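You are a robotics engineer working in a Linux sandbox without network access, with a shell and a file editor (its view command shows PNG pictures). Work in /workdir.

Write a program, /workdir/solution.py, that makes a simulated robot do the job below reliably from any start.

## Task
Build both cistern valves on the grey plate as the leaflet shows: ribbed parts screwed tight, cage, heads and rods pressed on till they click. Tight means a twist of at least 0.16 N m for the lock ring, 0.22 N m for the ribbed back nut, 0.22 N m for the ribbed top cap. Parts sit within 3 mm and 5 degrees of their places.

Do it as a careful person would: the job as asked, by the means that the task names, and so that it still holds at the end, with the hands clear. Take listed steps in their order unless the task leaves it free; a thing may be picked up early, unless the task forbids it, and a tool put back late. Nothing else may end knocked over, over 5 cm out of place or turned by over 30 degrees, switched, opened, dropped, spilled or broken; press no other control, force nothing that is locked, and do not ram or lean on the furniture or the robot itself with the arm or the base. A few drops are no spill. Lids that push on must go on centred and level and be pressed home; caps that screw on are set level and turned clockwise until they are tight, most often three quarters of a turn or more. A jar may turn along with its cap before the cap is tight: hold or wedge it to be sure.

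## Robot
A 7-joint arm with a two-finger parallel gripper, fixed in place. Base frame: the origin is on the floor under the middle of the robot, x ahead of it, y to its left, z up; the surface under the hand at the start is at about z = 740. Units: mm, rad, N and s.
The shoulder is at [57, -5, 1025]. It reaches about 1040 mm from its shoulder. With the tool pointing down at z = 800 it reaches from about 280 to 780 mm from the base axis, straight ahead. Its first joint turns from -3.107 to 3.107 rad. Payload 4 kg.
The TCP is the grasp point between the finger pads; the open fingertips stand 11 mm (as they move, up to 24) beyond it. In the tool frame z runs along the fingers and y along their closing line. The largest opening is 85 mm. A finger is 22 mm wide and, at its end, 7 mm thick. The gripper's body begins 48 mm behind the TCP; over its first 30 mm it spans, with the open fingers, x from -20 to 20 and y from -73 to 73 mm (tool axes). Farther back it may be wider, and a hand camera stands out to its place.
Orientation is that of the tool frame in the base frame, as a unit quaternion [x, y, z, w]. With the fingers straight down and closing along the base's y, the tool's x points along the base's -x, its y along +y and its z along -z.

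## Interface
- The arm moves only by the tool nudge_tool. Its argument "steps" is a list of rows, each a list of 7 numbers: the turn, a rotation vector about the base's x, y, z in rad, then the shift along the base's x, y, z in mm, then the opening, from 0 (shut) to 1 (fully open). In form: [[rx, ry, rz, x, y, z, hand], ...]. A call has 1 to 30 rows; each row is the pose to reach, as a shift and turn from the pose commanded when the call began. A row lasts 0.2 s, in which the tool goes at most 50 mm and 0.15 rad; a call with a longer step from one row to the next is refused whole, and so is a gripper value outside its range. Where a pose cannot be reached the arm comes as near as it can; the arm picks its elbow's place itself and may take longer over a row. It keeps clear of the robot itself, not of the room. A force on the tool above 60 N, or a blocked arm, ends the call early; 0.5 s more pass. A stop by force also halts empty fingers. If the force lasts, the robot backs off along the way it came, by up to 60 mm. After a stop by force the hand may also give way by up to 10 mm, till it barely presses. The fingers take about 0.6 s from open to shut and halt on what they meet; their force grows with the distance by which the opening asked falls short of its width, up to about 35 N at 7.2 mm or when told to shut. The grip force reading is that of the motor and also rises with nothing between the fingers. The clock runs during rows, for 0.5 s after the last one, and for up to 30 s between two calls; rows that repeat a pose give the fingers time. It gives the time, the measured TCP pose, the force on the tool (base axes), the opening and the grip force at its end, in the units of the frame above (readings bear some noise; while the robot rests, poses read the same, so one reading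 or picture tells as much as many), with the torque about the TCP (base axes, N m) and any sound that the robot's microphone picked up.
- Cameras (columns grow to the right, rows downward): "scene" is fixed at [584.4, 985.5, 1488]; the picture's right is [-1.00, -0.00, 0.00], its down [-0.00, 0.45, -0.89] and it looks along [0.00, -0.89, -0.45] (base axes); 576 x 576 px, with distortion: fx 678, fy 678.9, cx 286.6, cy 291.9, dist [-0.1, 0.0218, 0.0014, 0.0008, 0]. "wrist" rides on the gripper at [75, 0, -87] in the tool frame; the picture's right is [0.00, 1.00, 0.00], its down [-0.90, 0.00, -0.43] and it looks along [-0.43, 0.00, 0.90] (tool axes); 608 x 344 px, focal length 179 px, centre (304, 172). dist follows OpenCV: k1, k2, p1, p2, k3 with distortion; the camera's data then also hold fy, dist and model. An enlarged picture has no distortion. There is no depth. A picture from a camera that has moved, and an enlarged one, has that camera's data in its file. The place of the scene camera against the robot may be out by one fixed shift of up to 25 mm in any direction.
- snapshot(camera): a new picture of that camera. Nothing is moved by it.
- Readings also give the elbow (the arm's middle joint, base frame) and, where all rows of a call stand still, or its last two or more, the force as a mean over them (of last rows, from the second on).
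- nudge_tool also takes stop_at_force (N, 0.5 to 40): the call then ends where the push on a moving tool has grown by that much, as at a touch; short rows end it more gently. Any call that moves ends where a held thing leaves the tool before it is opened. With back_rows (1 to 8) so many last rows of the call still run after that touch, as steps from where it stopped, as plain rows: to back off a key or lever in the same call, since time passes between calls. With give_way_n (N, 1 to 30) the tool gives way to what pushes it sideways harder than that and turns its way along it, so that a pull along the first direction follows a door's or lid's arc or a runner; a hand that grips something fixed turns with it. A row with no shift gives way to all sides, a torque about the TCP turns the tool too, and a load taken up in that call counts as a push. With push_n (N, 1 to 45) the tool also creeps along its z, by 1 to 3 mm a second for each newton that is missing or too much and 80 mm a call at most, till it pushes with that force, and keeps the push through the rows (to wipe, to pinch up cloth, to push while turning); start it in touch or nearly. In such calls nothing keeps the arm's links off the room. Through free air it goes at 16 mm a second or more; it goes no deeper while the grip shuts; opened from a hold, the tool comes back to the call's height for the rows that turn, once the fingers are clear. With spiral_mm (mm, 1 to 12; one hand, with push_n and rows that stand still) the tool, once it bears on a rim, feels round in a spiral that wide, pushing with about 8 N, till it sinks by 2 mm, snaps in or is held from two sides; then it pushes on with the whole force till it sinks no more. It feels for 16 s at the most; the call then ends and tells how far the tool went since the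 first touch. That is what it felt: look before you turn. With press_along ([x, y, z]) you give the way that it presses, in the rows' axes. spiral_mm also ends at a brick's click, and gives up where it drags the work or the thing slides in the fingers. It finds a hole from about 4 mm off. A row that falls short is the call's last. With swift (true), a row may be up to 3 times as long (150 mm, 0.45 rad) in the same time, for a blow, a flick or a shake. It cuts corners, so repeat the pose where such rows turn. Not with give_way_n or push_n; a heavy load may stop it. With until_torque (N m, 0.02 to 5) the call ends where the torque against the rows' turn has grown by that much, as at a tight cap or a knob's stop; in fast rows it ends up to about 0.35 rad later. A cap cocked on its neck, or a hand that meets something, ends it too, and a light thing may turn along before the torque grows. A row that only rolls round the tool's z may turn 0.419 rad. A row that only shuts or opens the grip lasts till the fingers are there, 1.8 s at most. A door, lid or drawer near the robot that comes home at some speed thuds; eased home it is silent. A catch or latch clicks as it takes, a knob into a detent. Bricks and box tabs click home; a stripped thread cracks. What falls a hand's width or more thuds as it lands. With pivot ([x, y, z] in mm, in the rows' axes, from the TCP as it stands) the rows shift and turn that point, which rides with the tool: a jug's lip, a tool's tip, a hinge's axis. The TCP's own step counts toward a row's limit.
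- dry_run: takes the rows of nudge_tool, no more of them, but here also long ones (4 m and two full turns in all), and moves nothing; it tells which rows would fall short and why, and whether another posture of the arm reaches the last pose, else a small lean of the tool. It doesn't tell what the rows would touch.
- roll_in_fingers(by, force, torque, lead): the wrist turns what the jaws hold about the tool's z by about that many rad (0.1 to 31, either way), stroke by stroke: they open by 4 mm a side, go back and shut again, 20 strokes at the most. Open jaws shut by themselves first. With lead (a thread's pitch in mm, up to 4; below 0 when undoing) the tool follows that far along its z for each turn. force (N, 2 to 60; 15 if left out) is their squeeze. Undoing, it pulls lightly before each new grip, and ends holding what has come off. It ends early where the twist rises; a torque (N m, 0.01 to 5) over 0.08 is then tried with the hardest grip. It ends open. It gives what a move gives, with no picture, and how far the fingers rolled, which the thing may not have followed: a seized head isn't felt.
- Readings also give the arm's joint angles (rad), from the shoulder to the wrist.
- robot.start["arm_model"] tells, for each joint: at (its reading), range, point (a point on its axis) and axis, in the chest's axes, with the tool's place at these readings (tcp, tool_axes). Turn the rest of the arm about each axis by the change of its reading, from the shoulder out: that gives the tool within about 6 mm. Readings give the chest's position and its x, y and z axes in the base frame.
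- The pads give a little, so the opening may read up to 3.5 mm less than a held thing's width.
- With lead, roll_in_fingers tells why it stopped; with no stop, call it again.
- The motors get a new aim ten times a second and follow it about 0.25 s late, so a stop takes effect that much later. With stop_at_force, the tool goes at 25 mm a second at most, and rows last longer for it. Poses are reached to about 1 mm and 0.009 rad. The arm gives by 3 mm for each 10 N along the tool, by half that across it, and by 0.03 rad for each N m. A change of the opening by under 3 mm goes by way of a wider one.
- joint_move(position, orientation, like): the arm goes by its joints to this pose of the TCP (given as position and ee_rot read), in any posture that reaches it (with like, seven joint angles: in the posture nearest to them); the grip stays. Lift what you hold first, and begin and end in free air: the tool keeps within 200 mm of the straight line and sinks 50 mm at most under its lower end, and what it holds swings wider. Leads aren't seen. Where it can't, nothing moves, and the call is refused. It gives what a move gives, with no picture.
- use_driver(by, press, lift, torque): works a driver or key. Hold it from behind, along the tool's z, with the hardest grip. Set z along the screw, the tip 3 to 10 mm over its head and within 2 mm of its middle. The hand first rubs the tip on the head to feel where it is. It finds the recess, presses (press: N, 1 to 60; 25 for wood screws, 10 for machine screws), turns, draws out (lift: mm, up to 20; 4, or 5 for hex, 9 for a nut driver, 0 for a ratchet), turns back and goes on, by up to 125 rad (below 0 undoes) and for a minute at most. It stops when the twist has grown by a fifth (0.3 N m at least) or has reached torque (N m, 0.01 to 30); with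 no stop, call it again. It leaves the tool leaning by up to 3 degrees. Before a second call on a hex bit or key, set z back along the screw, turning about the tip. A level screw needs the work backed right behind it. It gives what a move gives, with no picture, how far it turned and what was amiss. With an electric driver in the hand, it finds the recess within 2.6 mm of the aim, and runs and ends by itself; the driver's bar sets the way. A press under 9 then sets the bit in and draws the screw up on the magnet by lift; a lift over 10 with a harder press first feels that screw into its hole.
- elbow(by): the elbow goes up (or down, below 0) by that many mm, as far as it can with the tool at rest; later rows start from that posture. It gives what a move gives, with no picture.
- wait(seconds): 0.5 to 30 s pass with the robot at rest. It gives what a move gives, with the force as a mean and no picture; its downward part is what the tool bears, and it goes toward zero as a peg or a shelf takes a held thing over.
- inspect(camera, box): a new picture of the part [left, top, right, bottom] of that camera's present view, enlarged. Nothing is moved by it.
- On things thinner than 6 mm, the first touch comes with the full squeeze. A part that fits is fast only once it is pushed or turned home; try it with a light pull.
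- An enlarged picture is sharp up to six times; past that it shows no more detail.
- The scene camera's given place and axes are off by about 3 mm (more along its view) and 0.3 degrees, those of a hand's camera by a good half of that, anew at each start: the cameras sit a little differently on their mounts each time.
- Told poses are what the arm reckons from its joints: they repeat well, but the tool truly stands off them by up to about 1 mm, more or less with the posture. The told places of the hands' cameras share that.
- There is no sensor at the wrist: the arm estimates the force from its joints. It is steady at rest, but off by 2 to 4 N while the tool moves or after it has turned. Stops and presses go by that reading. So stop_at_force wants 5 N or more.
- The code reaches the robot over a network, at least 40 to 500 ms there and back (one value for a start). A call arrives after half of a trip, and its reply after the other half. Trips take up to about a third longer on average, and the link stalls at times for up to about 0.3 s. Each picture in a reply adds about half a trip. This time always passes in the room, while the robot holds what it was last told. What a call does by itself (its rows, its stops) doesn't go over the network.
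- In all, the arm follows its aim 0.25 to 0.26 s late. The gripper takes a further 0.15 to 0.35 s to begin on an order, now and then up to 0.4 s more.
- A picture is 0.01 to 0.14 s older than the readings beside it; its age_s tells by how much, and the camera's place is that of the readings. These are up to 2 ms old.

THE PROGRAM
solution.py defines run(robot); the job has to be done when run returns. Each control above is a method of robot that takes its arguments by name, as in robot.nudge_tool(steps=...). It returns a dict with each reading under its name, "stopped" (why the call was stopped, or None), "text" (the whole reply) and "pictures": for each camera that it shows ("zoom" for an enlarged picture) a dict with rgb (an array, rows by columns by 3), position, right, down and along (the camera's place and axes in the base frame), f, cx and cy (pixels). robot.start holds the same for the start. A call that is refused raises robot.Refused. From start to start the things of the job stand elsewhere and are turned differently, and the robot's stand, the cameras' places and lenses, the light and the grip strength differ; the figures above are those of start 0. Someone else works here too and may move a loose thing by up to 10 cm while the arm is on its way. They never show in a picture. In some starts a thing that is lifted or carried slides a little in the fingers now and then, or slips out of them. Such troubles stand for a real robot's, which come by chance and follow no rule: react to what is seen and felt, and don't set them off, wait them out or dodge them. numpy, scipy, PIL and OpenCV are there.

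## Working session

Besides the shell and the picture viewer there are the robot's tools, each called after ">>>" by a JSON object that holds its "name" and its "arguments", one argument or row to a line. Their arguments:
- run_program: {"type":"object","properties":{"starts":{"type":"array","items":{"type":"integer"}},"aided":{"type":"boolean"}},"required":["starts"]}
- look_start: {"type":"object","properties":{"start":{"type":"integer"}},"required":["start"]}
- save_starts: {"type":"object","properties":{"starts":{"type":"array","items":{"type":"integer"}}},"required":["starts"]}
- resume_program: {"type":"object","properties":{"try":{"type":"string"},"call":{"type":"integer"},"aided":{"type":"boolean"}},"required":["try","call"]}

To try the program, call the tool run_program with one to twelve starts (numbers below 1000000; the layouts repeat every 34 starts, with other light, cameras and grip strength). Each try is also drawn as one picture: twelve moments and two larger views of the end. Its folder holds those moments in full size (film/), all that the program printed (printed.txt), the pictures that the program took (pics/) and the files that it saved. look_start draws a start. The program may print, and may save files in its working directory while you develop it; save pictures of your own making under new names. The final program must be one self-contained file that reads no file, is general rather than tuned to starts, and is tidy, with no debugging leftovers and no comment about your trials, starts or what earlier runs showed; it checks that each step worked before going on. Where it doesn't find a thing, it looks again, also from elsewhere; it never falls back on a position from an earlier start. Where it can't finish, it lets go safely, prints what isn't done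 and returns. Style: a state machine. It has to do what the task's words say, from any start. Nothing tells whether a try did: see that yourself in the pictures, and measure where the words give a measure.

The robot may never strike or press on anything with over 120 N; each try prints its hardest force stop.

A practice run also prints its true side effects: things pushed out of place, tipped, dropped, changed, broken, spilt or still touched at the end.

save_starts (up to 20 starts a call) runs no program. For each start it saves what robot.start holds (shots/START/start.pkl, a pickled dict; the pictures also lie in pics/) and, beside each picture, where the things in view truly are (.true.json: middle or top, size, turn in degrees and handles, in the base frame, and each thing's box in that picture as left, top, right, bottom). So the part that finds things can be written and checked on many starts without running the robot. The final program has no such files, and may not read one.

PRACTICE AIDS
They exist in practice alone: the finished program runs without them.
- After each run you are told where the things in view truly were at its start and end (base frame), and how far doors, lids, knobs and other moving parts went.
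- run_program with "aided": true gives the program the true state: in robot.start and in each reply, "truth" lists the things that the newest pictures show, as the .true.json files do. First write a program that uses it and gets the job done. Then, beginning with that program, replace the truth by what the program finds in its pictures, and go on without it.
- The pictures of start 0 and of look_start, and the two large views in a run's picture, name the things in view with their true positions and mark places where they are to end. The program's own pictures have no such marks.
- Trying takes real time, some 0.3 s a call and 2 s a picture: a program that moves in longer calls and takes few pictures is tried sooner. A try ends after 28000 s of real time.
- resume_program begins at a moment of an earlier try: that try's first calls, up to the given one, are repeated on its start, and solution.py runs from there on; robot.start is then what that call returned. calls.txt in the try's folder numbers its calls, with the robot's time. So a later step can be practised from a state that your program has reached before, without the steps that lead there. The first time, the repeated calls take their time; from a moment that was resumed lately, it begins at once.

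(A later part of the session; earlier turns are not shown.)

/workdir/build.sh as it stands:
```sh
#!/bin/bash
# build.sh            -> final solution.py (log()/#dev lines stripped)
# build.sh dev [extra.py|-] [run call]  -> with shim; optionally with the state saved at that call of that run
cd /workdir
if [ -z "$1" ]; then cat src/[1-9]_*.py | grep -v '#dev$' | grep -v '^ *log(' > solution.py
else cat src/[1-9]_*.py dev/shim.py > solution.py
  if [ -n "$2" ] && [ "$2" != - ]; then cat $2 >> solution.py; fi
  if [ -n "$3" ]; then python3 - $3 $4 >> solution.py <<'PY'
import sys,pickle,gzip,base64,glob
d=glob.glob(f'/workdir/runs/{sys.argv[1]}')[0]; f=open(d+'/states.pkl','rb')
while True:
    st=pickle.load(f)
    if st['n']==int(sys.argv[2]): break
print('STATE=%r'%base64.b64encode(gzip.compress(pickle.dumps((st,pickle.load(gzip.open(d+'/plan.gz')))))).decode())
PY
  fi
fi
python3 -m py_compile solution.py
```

View /workdir/tmp/a.png

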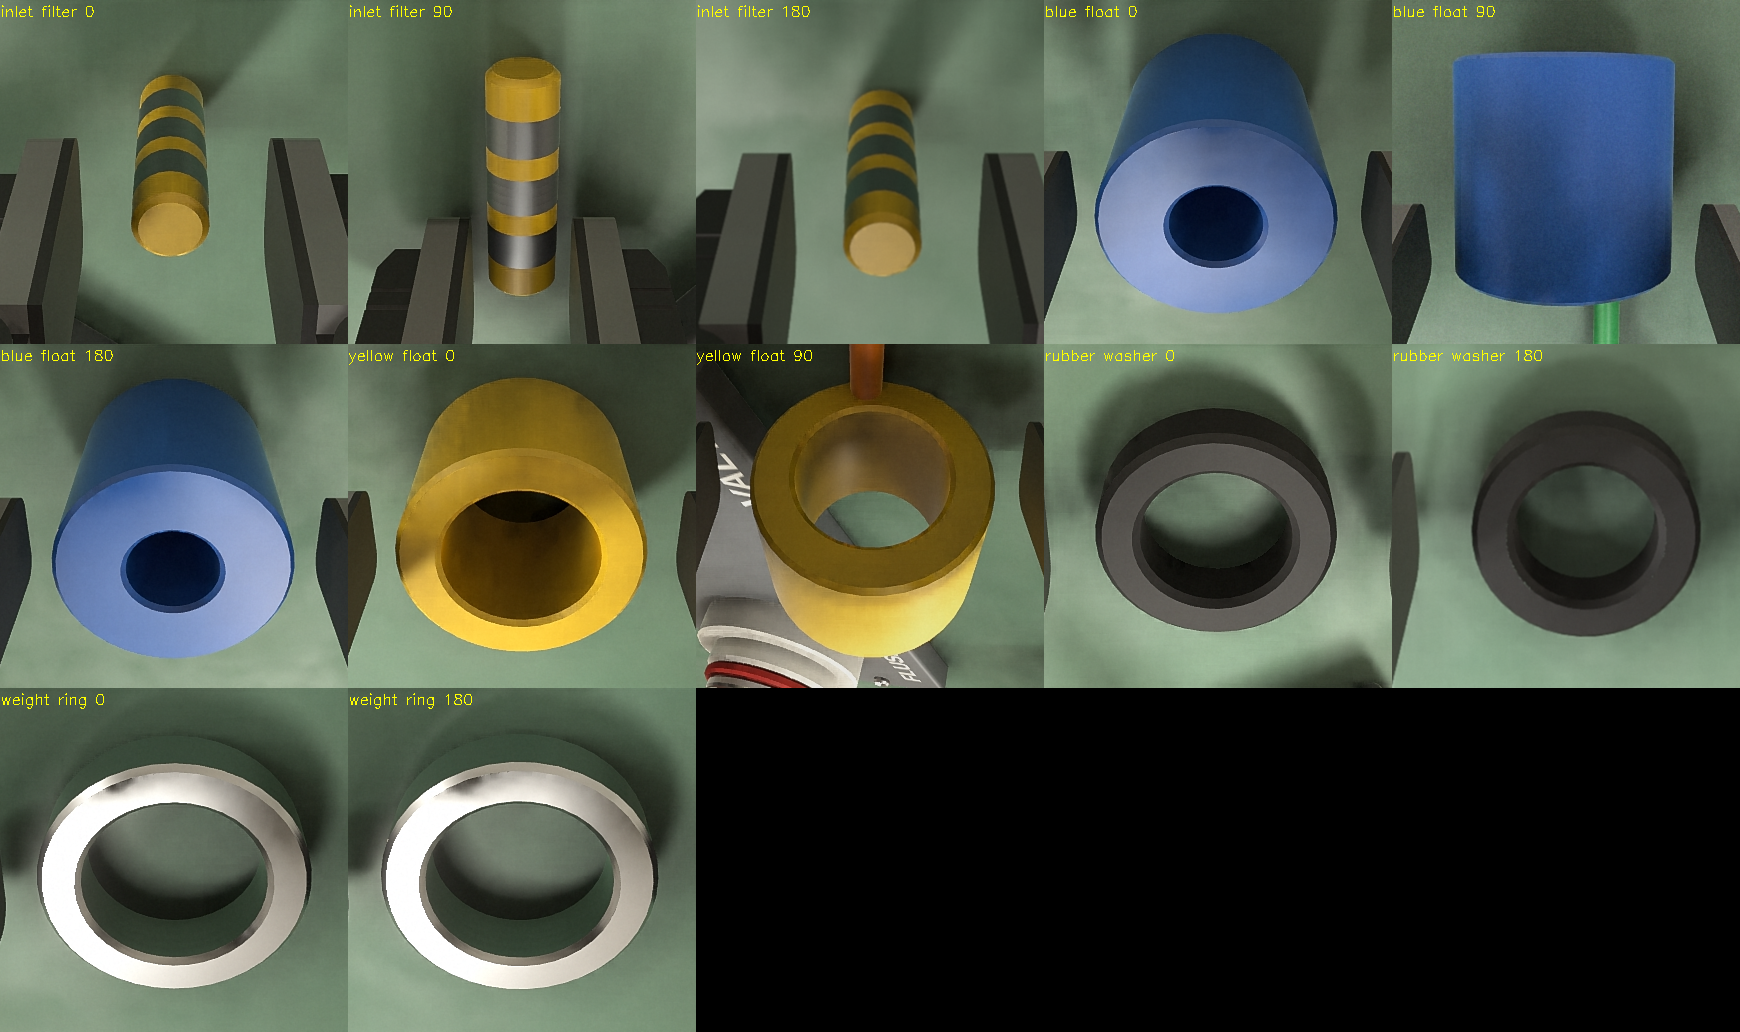

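```bash
cd /workdir && ./build.sh && wc solution.py && ls runs | tail -5
```

```text
 1917 10971 92007 solution.py
037_start78
037_start79
037_start80
037_start82
037_start86
```

```bash
cd /workdir && cat src/5_job.py
```

```text
# ---------------------------------------------------------------- the job

WIDE_BOX = (114, 0, 494, 215)
SEEN = 0.24                     # likeness from which a part counts as seen
TOUCH = 7                       # N that count as a touch
NUT_TILT = 0.5                  # lets the stem pass between the palm and the camera
TRIES = 12                      # of one step on one part
NUDGES = [(0, 0), (0, 0), (-1, 0), (1, 0), (0, 1), (0, -1), (-2.2, 0), (2.2, 0)]


class State(Enum):
    SURVEY = auto()
    CALIBRATE = auto()
    CHOOSE = auto()
    SEARCH = auto()
    APPROACH = auto()
    MAKE_ROOM = auto()
    SHOVE = auto()
    PICK = auto()
    SET_DOWN = auto()
    CARRY = auto()
    LINE_UP = auto()
    INSERT = auto()
    CLICK = auto()
    RELEASE = auto()
    RECOVER = auto()
    SEARCH_GUIDE = auto()
    WIND_NUT = auto()
    RUN_DOWN = auto()
    TIGHTEN_RING = auto()
    TIGHTEN_CAP = auto()
    PRESS_AGAIN = auto()
    CHECK = auto()
    ALIGN = auto()
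    PARK = auto()
    DONE = auto()


class Dropped(Exception):
    """The part has left the fingers."""


class Job:
    """The state machine: each state is the method of that name, which returns the next state."""

    def __init__(self, robot):
        self.arm, self.bench = Arm(robot), Bench()
        self.part = None        # the part that is being worked on
        self.grasp = None       # the grasp with which it is picked
        self.held = None        # its pose in the tool frame while it is held
        self.ahead = bearing(self.arm.pose.p)
        self.pictures = {}      # the first picture from each place of the sweep
        self.visits = Counter()
        self.twists = Counter()

    def run(self, state=State.SURVEY):
        while state is not State.DONE:
            self.visits[state, self.part] += 1
            if self.tries(state) > (4 if state in (State.SEARCH, State.SHOVE) else TRIES):
                raise Trouble(f"the step {state.name} keeps failing")
            enter(self, state)  #dev
            try:
                state = getattr(self, state.name.lower())()
            except Dropped:
                state = State.RECOVER
            except Hindered:
                log("HINDERED", traceback.format_exc(limit=3))
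                continue

    def tries(self, state):
        return self.visits[state, self.part]

    # ------------------------------------------------------------ moving and looking

    def check_grip(self):
        if self.held and (self.arm.opening < self.grasp.width - 5 or "left the tool" in self.arm.stopped):
            self.arm.wait(0.8)
            if self.arm.opening < self.grasp.width / 3:
                raise Dropped

    def foot(self):
        """The height of the held part's foot over the table."""
        return (self.arm.pose @ self.held).p[2] - TABLE

    def travel(self, goal, opening=None):
        """Goes up, across by the joints as low as is clear, and down to the goal."""
        self.bench.missed.append(goal)
        for _ in range(3):
            arrived = self.cross(goal, opening)
            self.check_grip()
            if arrived:
                self.bench.missed.pop()
                return
        raise Hindered("something stops the arm on its way")

    def cross(self, goal, opening):
        arm, bench = self.arm, self.bench
        sway = 50 * np.clip(abs(arm.joints[2]) - 0.3, 0, 1)     # the tool swings out as the elbow goes back up
        if not sway and opening in (None, arm.order) and len(line(arm.aim, goal, 5, 0.03)) == 1:
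            return arm.move(goal)
        body, carried = hand_points(round(arm.opening)), [self.part] if self.held else []
        if self.held:
            body = np.vstack([body, self.held.apply(self.part.shape.points)])
        blocks = bench.blocks(carried)
        tallest = max([part.shape.height for part in bench.loose if part not in carried], default=0)
        lowest = TABLE + 17 + (tallest - 9) * (apart(arm.aim.p, goal.p) > 30)
        for level in np.arange(min(arm.aim.p[2], goal.p[2]), TABLE + 480, 15):
            up, down = ([within_reach(p) for p in [pose] + line(pose, pose.shifted(max(level - pose.p[2], 0) * UP), 22)]
                        for pose in (arm.aim, goal))
            a, b = posture(up[-1]), posture(down[-1])
            way = (tool_at(a + share * (b - a)).apply(body) - sway * UP for share in np.linspace(0, 1, 30))
            if all(points[:, 2].min() > lowest and bench.room(points, blocks).min() > 17 for points in way):
                break
        if up[-1].p[2] > up[0].p[2] + 0.1 and not arm.follow(up[1:]):
            return False
        if not arm.jump(down[-1]):
            return False
        if opening not in (None, arm.order):
            arm.grip(opening)
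        return down[-1].p[2] < goal.p[2] + 0.1 or arm.follow(down[-2::-1] + down[:1], stop_at_force=2 * TOUCH)

    def look(self, points, margin):
        view = self.arm.look_at(points, margin)
        view.screens = self.bench.shapes([self.part] if self.held else [])
        return view

    def look_round(self, centre, points, margin, turns):
        """Pictures of the points, with the hand over the centre and turned each of these ways."""
        views = []
        for angle in turns:
            self.travel(self.bench.clear_over(Pose(centre, tool_axes(bearing(centre) + angle))), FULL_OPENING)
            views.append(self.look(points, margin))
        return views

    def sweep(self, attempt):
        """Sweeps the camera over the table, from other places at each attempt."""
        arm, views = self.arm, []
        start = self.ahead + (0, 0.13, -0.13)[(attempt - 1) % 3]

        def look(azimuth, reach, tilt):
            arm.jump(Pose(at_height(SHOULDER + reach * heading(azimuth), 360), tool_axes(azimuth, tilt)), 1)
            view = arm.picture(WIDE_BOX)
            view.earlier = self.pictures.setdefault((azimuth, reach), view.rgb)
            views.append(view)
            dump(view, None, None, "scan")  #dev

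        if self.bench.plate:
            self.travel(within_reach(Pose(at_height(arm.aim.p, 360), tool_axes(bearing(arm.aim.p)))))
        arm.grip(FULL_OPENING)
        for way in (1, -1):
            azimuths = []
            with suppress(Hindered):
                for azimuth in start + way * np.arange(0.19, 2, 0.38):
                    look(azimuth, 560, 0.28)
                    azimuths.append(azimuth)
                    beyond = at_height(SHOULDER, 0) + np.arange(560, 800, 10)[:, None] * heading(azimuth + way * 0.42)
                    if views[-1].sample(views[-1].colours["table"], beyond).mean() < 0.15:
                        break
            for azimuth in azimuths[::-1]:
                with suppress(Hindered):
                    look(azimuth, 400, 0.03)
        return Plan(views)

    def examine(self, part, spots):
        """Looks closely at the spots till it has found the part, in whatever attitude."""
        best, part.pose = (SEEN + 0.12, None), None
        for spot in spots:
            turns = np.copysign(2, self.arm.joints[6]) * np.array([1, 0, -1])
            with suppress(Hindered):
                views = self.look_round(spot + (part.shape.extent + 110) * UP, spot, part.shape.extent + 25, turns)
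                found = self.bench.find_tumbled(views, part, spot)
                for view in views: show(view, part, found[1], "tumbled", spot, found[0], np.degrees(found[1].lean))  #dev
                best = max(best, found, key=lambda fit: fit[0])
            if best[0] > 0.5:
                break
        part.pose = best[1]

    def sight_loose(self, reach):
        """Looks at the loose part from where the hand is. Gives how far it is off, or None."""
        part = self.part
        points = part.pose.apply(part.shape.points)
        view = self.look(points, reach + 4)
        if view.shows(points, part.shape).mean() < 0.65:
            log("hidden")
            return np.zeros(3)      # hidden from here: the grip will tell
        score, seen = loose_pose(view, part, reach)
        off = seen.p - part.pose.p
        show(view, part, seen, "loose", score, off)  #dev
        if score < SEEN:
            return None
        part.pose = seen
        return off

    def sight_seated(self):
        """(support, pose) of the part on its guide, as seen from two sides."""
        part, place = self.part, self.bench.place_of(self.part)
        now = np.clip(posture(self.arm.aim)[6], -2, 2) * (abs(self.arm.aim.R[2, 0]) < 0.3)
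        above = at_height(place.p, max(part.entry, part.home + part.shape.height) + 50)
        highest = 22 + (max(part.pose.p[2] - place.p[2] - part.travel, 0) if part.pose else part.entry - part.home)
        span = np.vstack([place.apply(part.shape.points) + lift * UP for lift in (0, highest)])
        views = self.look_round(above, span, 8, [now, now - np.copysign(2, now)])
        support, pose = seated_pose(views, part, place, highest)
        for view in views: show(view, part, pose, "check", support, pose.p - place.p)  #dev
        return support, pose

    # ------------------------------------------------------------ finding things

    def survey(self):
        plan = self.sweep(self.tries(State.SURVEY))
        if not self.bench.take_in(plan):
            return State.SURVEY
        self.bench.find_standing(plan)
        return State.CALIBRATE

    def calibrate(self):
        """Looks at both bare posts from all sides, to find them and the camera's true place."""
        bench, sightings = self.bench, []
        for index, (valve, shape) in enumerate((("flush", SEAT), ("fill", STEM))):
            foot = bench.axis[valve]
            for angle, height in zip((-2.3, -0.8, 0.8, 2.3), (175,) * 4 if index else (180, 250) * 2):
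                view, = self.look_round(at_height(foot, height), foot + shape.points, 10, [-angle if index else angle])
                sightings.append((view, shape, index))
        mount, (flush, fill) = calibrate(sightings, [bench.axis["flush"], bench.axis["fill"]])
        support = np.mean([edge_support(view, shape, Pose((flush, fill)[i])) for view, shape, i in sightings])
        log("cal", mount[:3], np.degrees(mount[3:]), flush, fill, apart(flush, fill), bench.axis, support)
        for v, s, i in sightings: dump(v, ("seat", "stem")[i], Pose((flush, fill)[i]), "cal")  #dev
        if support < 0.4 or abs(apart(flush, fill) - VALVE_SPACING) > 2:
            return State.SURVEY
        for view in bench.plan.views:
            view.remount(mount)
        if not bench.take_in(Plan(bench.plan.views)):
            return State.SURVEY
        self.arm.mount, bench.axis = mount, {"flush": flush, "fill": fill}
        bench.plate = Pose((flush + fill) / 2, turn(azimuth_of(fill - flush) * UP))
        bench.find_standing(bench.plan)
        return State.CHOOSE

    def choose(self):
        if not self.bench.loose:
            return State.PARK
        self.part = self.bench.loose[0]
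        return State.APPROACH if all(part.pose for part in self.bench.loose) else State.SEARCH

    def search(self):
        """Finds all loose parts anew, and looks closely at the wanted one and at any that has fallen over."""
        bench = self.bench
        plan = self.sweep(self.tries(State.SEARCH))
        bench.find_standing(plan)
        for part in bench.loose:
            if part is self.part or part.pose is None:
                for view in plan.views:
                    view.blank(bench.shapes([part]))
                self.examine(part, bench.suspects(plan, part)[:6 if part is self.part else 3])
        if self.part.pose is None:
            return State.SEARCH_GUIDE
        del self.visits[State.SEARCH, self.part]
        return State.APPROACH

    def search_guide(self):
        """Looks whether the missing part has landed on its guide."""
        support, pose = self.sight_seated()
        if support < max(self.part.proof, 0.2):
            return State.SEARCH
        self.part.pose, self.part.fitted = pose, True
        return State.CHECK

    # ------------------------------------------------------------ fetching a part

    def approach(self):
        self.grasp = self.bench.picking(self.part)
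        if self.grasp is None:
            return State.MAKE_ROOM
        self.travel(self.over(self.grasp.pose, 45), self.grasp.opening)
        off = self.sight_loose(8)
        if off is None:
            return State.SEARCH
        self.grasp.pose = self.grasp.pose.shifted(off)
        return State.PICK if np.linalg.norm(off) < 5 else State.APPROACH

    def over(self, tool, gap):
        """The tool's pose raised till its fingertips are that far above the part."""
        top = self.part.pose.apply(self.part.shape.points)[:, 2].max()
        return tool.shifted((top + gap - tool.apply(hand_points(round(self.part.width)))[:, 2].min()) * UP)

    def make_room(self):
        """Turns to a neighbour that is in the way, so as to set it aside."""
        if neighbour := self.bench.in_the_way(self.part):
            self.part = neighbour
            return State.APPROACH
        return State.SHOVE

    def shove(self):
        """Pushes a part that offers no grasp to a better place."""
        arm, part = self.arm, self.part
        if (ends := self.bench.shoving(part)) is None:
            return State.SEARCH
        first, last = ends
        self.travel(self.over(first, 10), 0)
        if not (arm.move(first, 5, stop_at_force=TOUCH + 1) and arm.move(last, 4, stop_at_force=TOUCH + 1)):
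            self.bench.missed.append(first)
        spot = part.middle + (arm.pose.p - first.p) * [1, 1, 0]
        arm.move(self.over(arm.aim.shifted(3 * unit(first.p - last.p)), 10), 5)
        self.examine(part, [spot])
        return State.CHOOSE

    def pick(self):
        arm, part, grasp = self.arm, self.part, self.grasp
        arrived = arm.move(grasp.pose, 5, stop_at_force=TOUCH + 1)
        off = self.sight_loose(4)
        if off is None or np.linalg.norm(off) > 3:
            return State.APPROACH
        if not arrived and arm.pose.p[2] > grasp.pose.p[2] + 2:
            self.bench.missed.append(grasp.pose)
            return State.APPROACH
        arm.grip(0)
        if not -5 < arm.opening - grasp.width < 3:
            self.bench.missed.append(grasp.pose)
            arm.grip(grasp.opening)
            return State.SEARCH
        self.held = arm.pose.inverse() @ part.pose
        self.held.p[1] = 0
        peek(self, "gripped")  #dev
        arm.rise(25, 10)
        self.check_grip()
        return State.CARRY if grasp.fitting else State.SET_DOWN

    def set_down(self):
        """Stands the part on a free spot of the table, to take it again with a better grasp."""
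        arm, part = self.arm, self.part
        rest = self.bench.resting(part, self.held, self.grasp.width) or self.grasp
        self.travel(rest.pose.shifted(15 * UP))
        arm.move(rest.pose, 3, stop_at_force=TOUCH)
        self.check_grip()
        spot, self.held = (arm.pose @ self.held).apply(part.shape.middle), None
        arm.grip(rest.opening)
        arm.wait(1.5)
        self.bench.missed.clear()
        self.examine(part, [spot])
        return State.CHOOSE

    def carry(self):
        place = self.bench.placing(self.part, self.held)[1]
        if place is None:
            return State.SET_DOWN
        self.travel(Pose(at_height(place.p, self.part.entry + 20), place.R) @ self.held.inverse())
        del self.visits[State.LINE_UP, self.part], self.visits[State.INSERT, self.part]
        return State.LINE_UP

    def line_up(self):
        """Sees how the part sits in the fingers, and brings it upright just over its guide."""
        arm, part = self.arm, self.part
        guess = arm.pose @ self.held
        view = self.look(guess.apply(part.shape.points), 12)
        seen = held_pose(view, part, guess)
        show(view, part, seen, "held", likeness([view], part, seen), (seen.p - guess.p) @ arm.pose.R)  #dev
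        self.held = arm.pose.inverse() @ seen
        axes = (arm.aim @ self.held).R
        yaw = azimuth_of(axes[:, 0])
        place = self.bench.place_of(part)
        if part.name != "rod head" or abs(wrap(yaw - azimuth_of(place.R[:, 0]))) > 0.12:
            place.R = turn(yaw * UP)
        ahead, aside = NUDGES[self.tries(State.LINE_UP) - 1]
        nudge = ahead * np.cross(UP, arm.aim.R[:, 1]) + aside * arm.aim.R[:, 1]
        arm.move(Pose(at_height(place.p + nudge, part.entry + 7), place.R) @ self.held.inverse(), 6)
        self.check_grip()
        return State.INSERT

    def insert(self):
        """Lowers the part along its guide as far as the hand can follow."""
        arm, part = self.arm, self.part
        low = self.bench.lowest(part, self.held)
        if low > part.home + part.travel or part.fixing == "screw":
            goal = low + 1.5
        else:
            goal = low - (10 if part.fixing == "click" else 1)
        for _ in range(3):
            before = self.foot()
            arm.rise(goal - before, 3, stop_at_force=TOUCH)
            self.check_grip()
            log("insert foot", self.foot(), "low", low)
            if self.foot() < low + 3:
                return State.CLICK if part.fixing == "click" else State.RELEASE
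            if before - self.foot() < 1:
                break
        peek(self, "blocked")  #dev
        arm.rise(part.entry + 14 - self.foot(), 5)
        self.check_grip()
        return State.LINE_UP if self.tries(State.LINE_UP) < len(NUDGES) else State.SET_DOWN

    def clicks_missing(self):
        return sum(part.fixing == "click" for part in self.bench.parts
                   if part.fitted or part is self.part) - self.arm.clicks

    def press(self, force, travel=0.0):
        """Pushes straight down with that force and eases off again."""
        arm, way = self.arm, way_down(self.arm.aim)
        bottom = arm.aim.shifted(-travel * UP)
        arm.push([between(arm.aim, bottom, share) for share in np.clip(np.arange(-3, 11) / 4, 0, 1)], force, way)
        arm.ease([arm.aim] * 12, way)

    def click(self):
        part = self.part
        for force in (24, 30) if part.travel else (10, 15):
            if self.clicks_missing() > 0:
                self.press(force, max(self.foot() - part.home, 0))
        return State.RELEASE

    def release(self):
        arm, part = self.arm, self.part
        yaw = azimuth_of((arm.pose @ self.held).R[:, 0])
        part.pose, part.fitted, self.held = Pose(self.bench.place_of(part).p, turn(yaw * UP)), True, None
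        arm.grip(part.width + 12)
        if part.fixing == "screw":
            part.pose = part.pose.shifted(part.travel * UP)
            return State.RUN_DOWN if part.span else State.WIND_NUT
        return State.CHECK

    def recover(self):
        """Lets a dropped part come to rest."""
        arm, part = self.arm, self.part
        over_guide = apart((arm.pose @ self.held).p, self.bench.place_of(part).p) < 15
        part.pose = self.held = None
        self.bench.missed.clear()
        arm.grip(part.width + 12)
        arm.wait(3)
        peek(self, "dropped")  #dev
        return State.SEARCH_GUIDE if over_guide else State.SEARCH

    # ------------------------------------------------------------ screwing and pressing

    def wind_nut(self):
        """Turns the back nut down the stem stroke by stroke, till the fingers slip on it."""
        arm, nut = self.arm, self.part
        axis, arc = self.bench.axis[nut.valve], self.bench.nut_arc(nut, NUT_TILT)
        if len(arc) < 4:
            raise Trouble("there is no room to turn the back nut")
        sweep, foot = arc[0] - arc[-1], nut.pose.p[2] - TABLE
        log("arc", arc[0] - bearing(axis), arc[-1] - bearing(axis))

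        def at(azimuth):
            return hold(nut.width, nut.tips, azimuth, NUT_TILT).shifted(at_height(axis, foot))

        def swing_to(azimuth):
            angle = wrap(azimuth - azimuth_of(arm.aim.R[:, 0]))
            poses = [at(azimuth - share * angle) for share in np.linspace(1, 0, int(abs(angle) / 0.14) + 2)]
            arm.follow(poses + poses[-1:])

        easiest = min(arc, key=lambda azimuth: strain(at(azimuth).shifted(130 * UP)) + strain(at(azimuth)))
        self.travel(at(easiest), 58)
        refusals = 0
        for _ in range(int((foot - nut.home + 4) / nut.pitch * 2 * np.pi / sweep) + 6):
            swing_to(arc[0])
            if 0.15 < abs(arm.joints[2]) < 0.35:
                arm.jump(arm.aim)
            arm.grip(0)
            if refusals == 3:
                arm.swing(-min(sweep, 0.7), axis, 0.05)
                break
            drop = min(sweep * nut.pitch / (2 * np.pi), foot - nut.home)
            free = arm.swing(-sweep, axis, 0.14, drop, until_torque=nut.torque + (0.18 if drop > 0 else 0.09))
            turned = wrap(arc[0] - azimuth_of(arm.aim.R[:, 0]))
            refusals += not free and turned < 0.8 and foot < nut.home + 1
            foot = max(foot - turned * nut.pitch / (2 * np.pi), nut.home)
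            arm.grip(58)
            log("stroke", turned, foot, refusals)
            if foot < nut.home + .1: peek(self, "wound")  #dev
        arm.grip(58)
        swing_to(easiest)
        peek(self, "wound")  #dev
        nut.pose = Pose(at_height(axis, foot))
        return State.CHECK if refusals == 3 else State.WIND_NUT

    def fingertips_on(self, part, azimuth=None):
        """Brings the fingertips just over the part's top."""
        top = part.pose.p + part.shape.solids[0][1][:, 1].max() * UP
        azimuth = bearing(top) if azimuth is None else azimuth
        pose = Pose(top + (tip_reach(part.span) + 1.5) * UP, tool_axes(azimuth))
        self.travel(pose.shifted(7 * UP), part.span)
        return pose

    def rub_round(self, part, force, sweep):
        """Turns the part clockwise with fingertips that bear on its top. Gives how far it sank, and the twist.

        The load holds the part below it, which would otherwise turn along.
        """
        arm = self.arm
        middle = self.fingertips_on(part)
        way = way_down(middle)
        first, last = (middle.turned(side * sweep / 2 * UP, middle.p) for side in (1, -1))
        turns = [first.turned(angle * UP, first.p) for angle in np.linspace(0, -sweep, max(int(sweep / 0.22), 12))]
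        if not (arm.swing(sweep / 2, middle.p, 0.12) and arm.move(first, 3)
                and arm.push([first] * 5 + turns + [last], force, way)):
            return np.inf, 0.0
        sunk, twist = middle.p[2] - 2.5 - arm.pose.p[2], arm.mean_twist() if sweep < 2 else 0
        arm.ease([last] * 8, way)
        clear = last.shifted((7 - sunk) * UP)
        if arm.move(clear, 3) or arm.move(clear, 3):
            twist -= arm.mean_twist() if sweep < 2 else 0
            arm.swing(sweep / 2, middle.p, 0.12)
        foot = np.clip(part.pose.p[2] - sunk - TABLE, part.home - 3, part.home + part.travel + 3)
        part.pose = Pose(at_height(part.pose.p, foot), part.pose.R)
        log("rub", force, sweep, "foot", foot, "sunk", sunk, "twist", twist)
        peek(self, "rubbed")  #dev
        return sunk, twist

    def run_down(self):
        """Spins the part down its thread till it sinks no more."""
        part = self.part
        for stroke in range(8):
            sunk, _ = self.rub_round(part, 12, 4.75)
            if stroke and sunk < 0.9 and part.pose.p[2] < TABLE + part.home + 2:
                return State.TIGHTEN_RING if part.valve == "flush" else State.TIGHTEN_CAP
        return State.CHECK

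    def snap_cage(self):
        """Takes the cage by its top plate and lowers it till it clicks."""
        arm = self.arm
        grasp, clicks = self.bench.gripping(self.bench["valve cage"], 60, 82), arm.clicks
        self.travel(grasp.pose, grasp.opening)
        arm.grip(0)
        for _ in range(6):
            if arm.clicks <= clicks:
                arm.move(arm.aim.shifted(way_down(arm.aim)))
        arm.grip(grasp.opening)

    def tight(self, twist, margin):
        """A twist is read only roughly, so those that are high enough must add up to a multiple of what is asked."""
        self.twists[self.part] += twist * (twist > self.part.torque)
        return self.twists[self.part] > margin * self.part.torque

    def tighten_ring(self):
        """Twists the lock ring under a heavy load, till the cage slips round on its seat."""
        _, twist = self.rub_round(self.part, 33, 0.9)
        return State.CHECK if self.tight(twist, 1.5) else State.TIGHTEN_RING

    def tighten_cap(self):
        """Twists the cap while a push from the side wedges the inlet head on its stem."""
        arm, cap = self.arm, self.part
        foot = at_height(self.bench.axis[cap.valve], cap.home)
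        side = heading(bearing(foot) + np.pi / 2)

        def at(angle, lean):
            upright = hold(cap.width, 0, bearing(foot) + angle).shifted(foot)
            return upright.turned(lean * np.cross(UP, side), foot - 12 * UP)

        leans = np.linspace(0, 0.18, 8)
        self.travel(at(0.4, 0), cap.width + 16)
        arm.grip(0)
        arm.push([at(0.4, lean) for lean in leans] + [at(0.4, leans[-1])] * 5
                 + [at(angle, leans[-1]) for angle in np.r_[np.linspace(0.4, -0.4, 15), -0.4]], 27, side)
        twist = arm.mean_twist()
        peek(self, "wedged")  #dev
        if not arm.stopped:
            arm.ease([at(-0.4, lean) for lean in leans[::-1]] + [at(-0.4, 0)] * 4, side)
        arm.grip(cap.width + 18)
        twist -= arm.mean_twist()
        log("twist", twist)
        peek(self, "eased")  #dev
        cap.pose = Pose(foot + UP)
        self.rub_round(cap, 15, 4.75)       # seats the head again and levels it
        return State.CHECK if self.tight(twist, 3.5) else State.TIGHTEN_CAP

    def press_again(self):
        """Presses the snap joints in turn till none is open, beginning with the newest of this valve."""
        joints = [part for part in self.bench.parts[::-1] if part.fitted and part.fixing == "click"]
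        for part in sorted(joints, key=lambda joint: joint.valve != self.part.valve):
            if self.clicks_missing() <= 0:
                break
            if part.name == "valve cage":
                self.snap_cage()
            else:
                azimuth = azimuth_of(part.pose.R[:, 0])
                azimuth += np.pi * (abs(wrap(azimuth - bearing(part.pose.p))) > np.pi / 2)
                self.arm.move(self.fingertips_on(part, azimuth), 3)
                self.press(28 if part.travel else 12, max(part.pose.p[2] - TABLE - part.home, 0))
        return State.CHECK

    # ------------------------------------------------------------ checking

    def check(self):
        """Looks whether the part sits at its place, and sees to what is amiss."""
        part, place = self.part, self.bench.place_of(self.part)
        support, pose = self.sight_seated()
        proud = pose.p[2] - place.p[2]
        if support < part.proof:
            part.pose, part.fitted = None, False
            return State.SEARCH if self.tries(State.SEARCH_GUIDE) else State.SEARCH_GUIDE
        part.pose = pose
        if proud > part.travel + 4:
            part.fitted = False
            return State.APPROACH
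        if proud > 0 and part.fixing == "screw":
            return State.RUN_DOWN if part.span else State.WIND_NUT
        if self.clicks_missing() > 0:
            return State.PRESS_AGAIN
        if part.name == "rod head" and abs(turn_vector(pose.R @ place.R.T)[2]) > 0.04:
            return State.ALIGN
        return State.CHOOSE

    def align(self):
        """Turns the rod head till its orange socket faces the fill valve."""
        arm, head = self.arm, self.part
        angle = turn_vector(self.bench.plate.R @ head.pose.R.T)[2]
        self.travel(hold(head.width, 12, bearing(head.pose.p) - angle / 2).shifted(head.pose.p), head.width + 10)
        arm.grip(head.width - 6, 12)
        arm.wait(0.5)
        arm.swing(angle, head.pose.p, 0.1)
        arm.grip(head.width + 14)
        return State.CHECK

    def park(self):
        above = at_height(self.bench.plate.p, 370) - 90 * heading(bearing(self.bench.plate.p))
        self.travel(within_reach(Pose(above, tool_axes(bearing(above)))), FULL_OPENING)
        peek(self, "parked")  #dev
        return State.DONE

    def let_go(self):
        """Sets a held part back where it stood and takes the hand away."""
        if self.held:
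            self.travel(self.grasp.pose.shifted(20 * UP))
            self.arm.move(self.grasp.pose, 3, stop_at_force=TOUCH)
            self.held = None
        self.arm.grip(self.arm.opening + 12)
        self.arm.move(within_reach(Pose(at_height(self.arm.aim.p, 330), self.arm.aim.R)))


def run(robot):
    job = Job(robot)
    try:
        job.run()
    except (Trouble, robot.Refused) as trouble:
        log(traceback.format_exc())
        left = [part.name for part in job.bench.parts if not part.fitted or part is job.part]
        print(f"Stopped, since {trouble}. Not done: {', '.join(left)}.")
        try:
            job.let_go()
        except (Trouble, Dropped, robot.Refused) as trouble:
            print(f"The hand could not withdraw: {trouble}")
    else:
        print("Both valves are built.")
```

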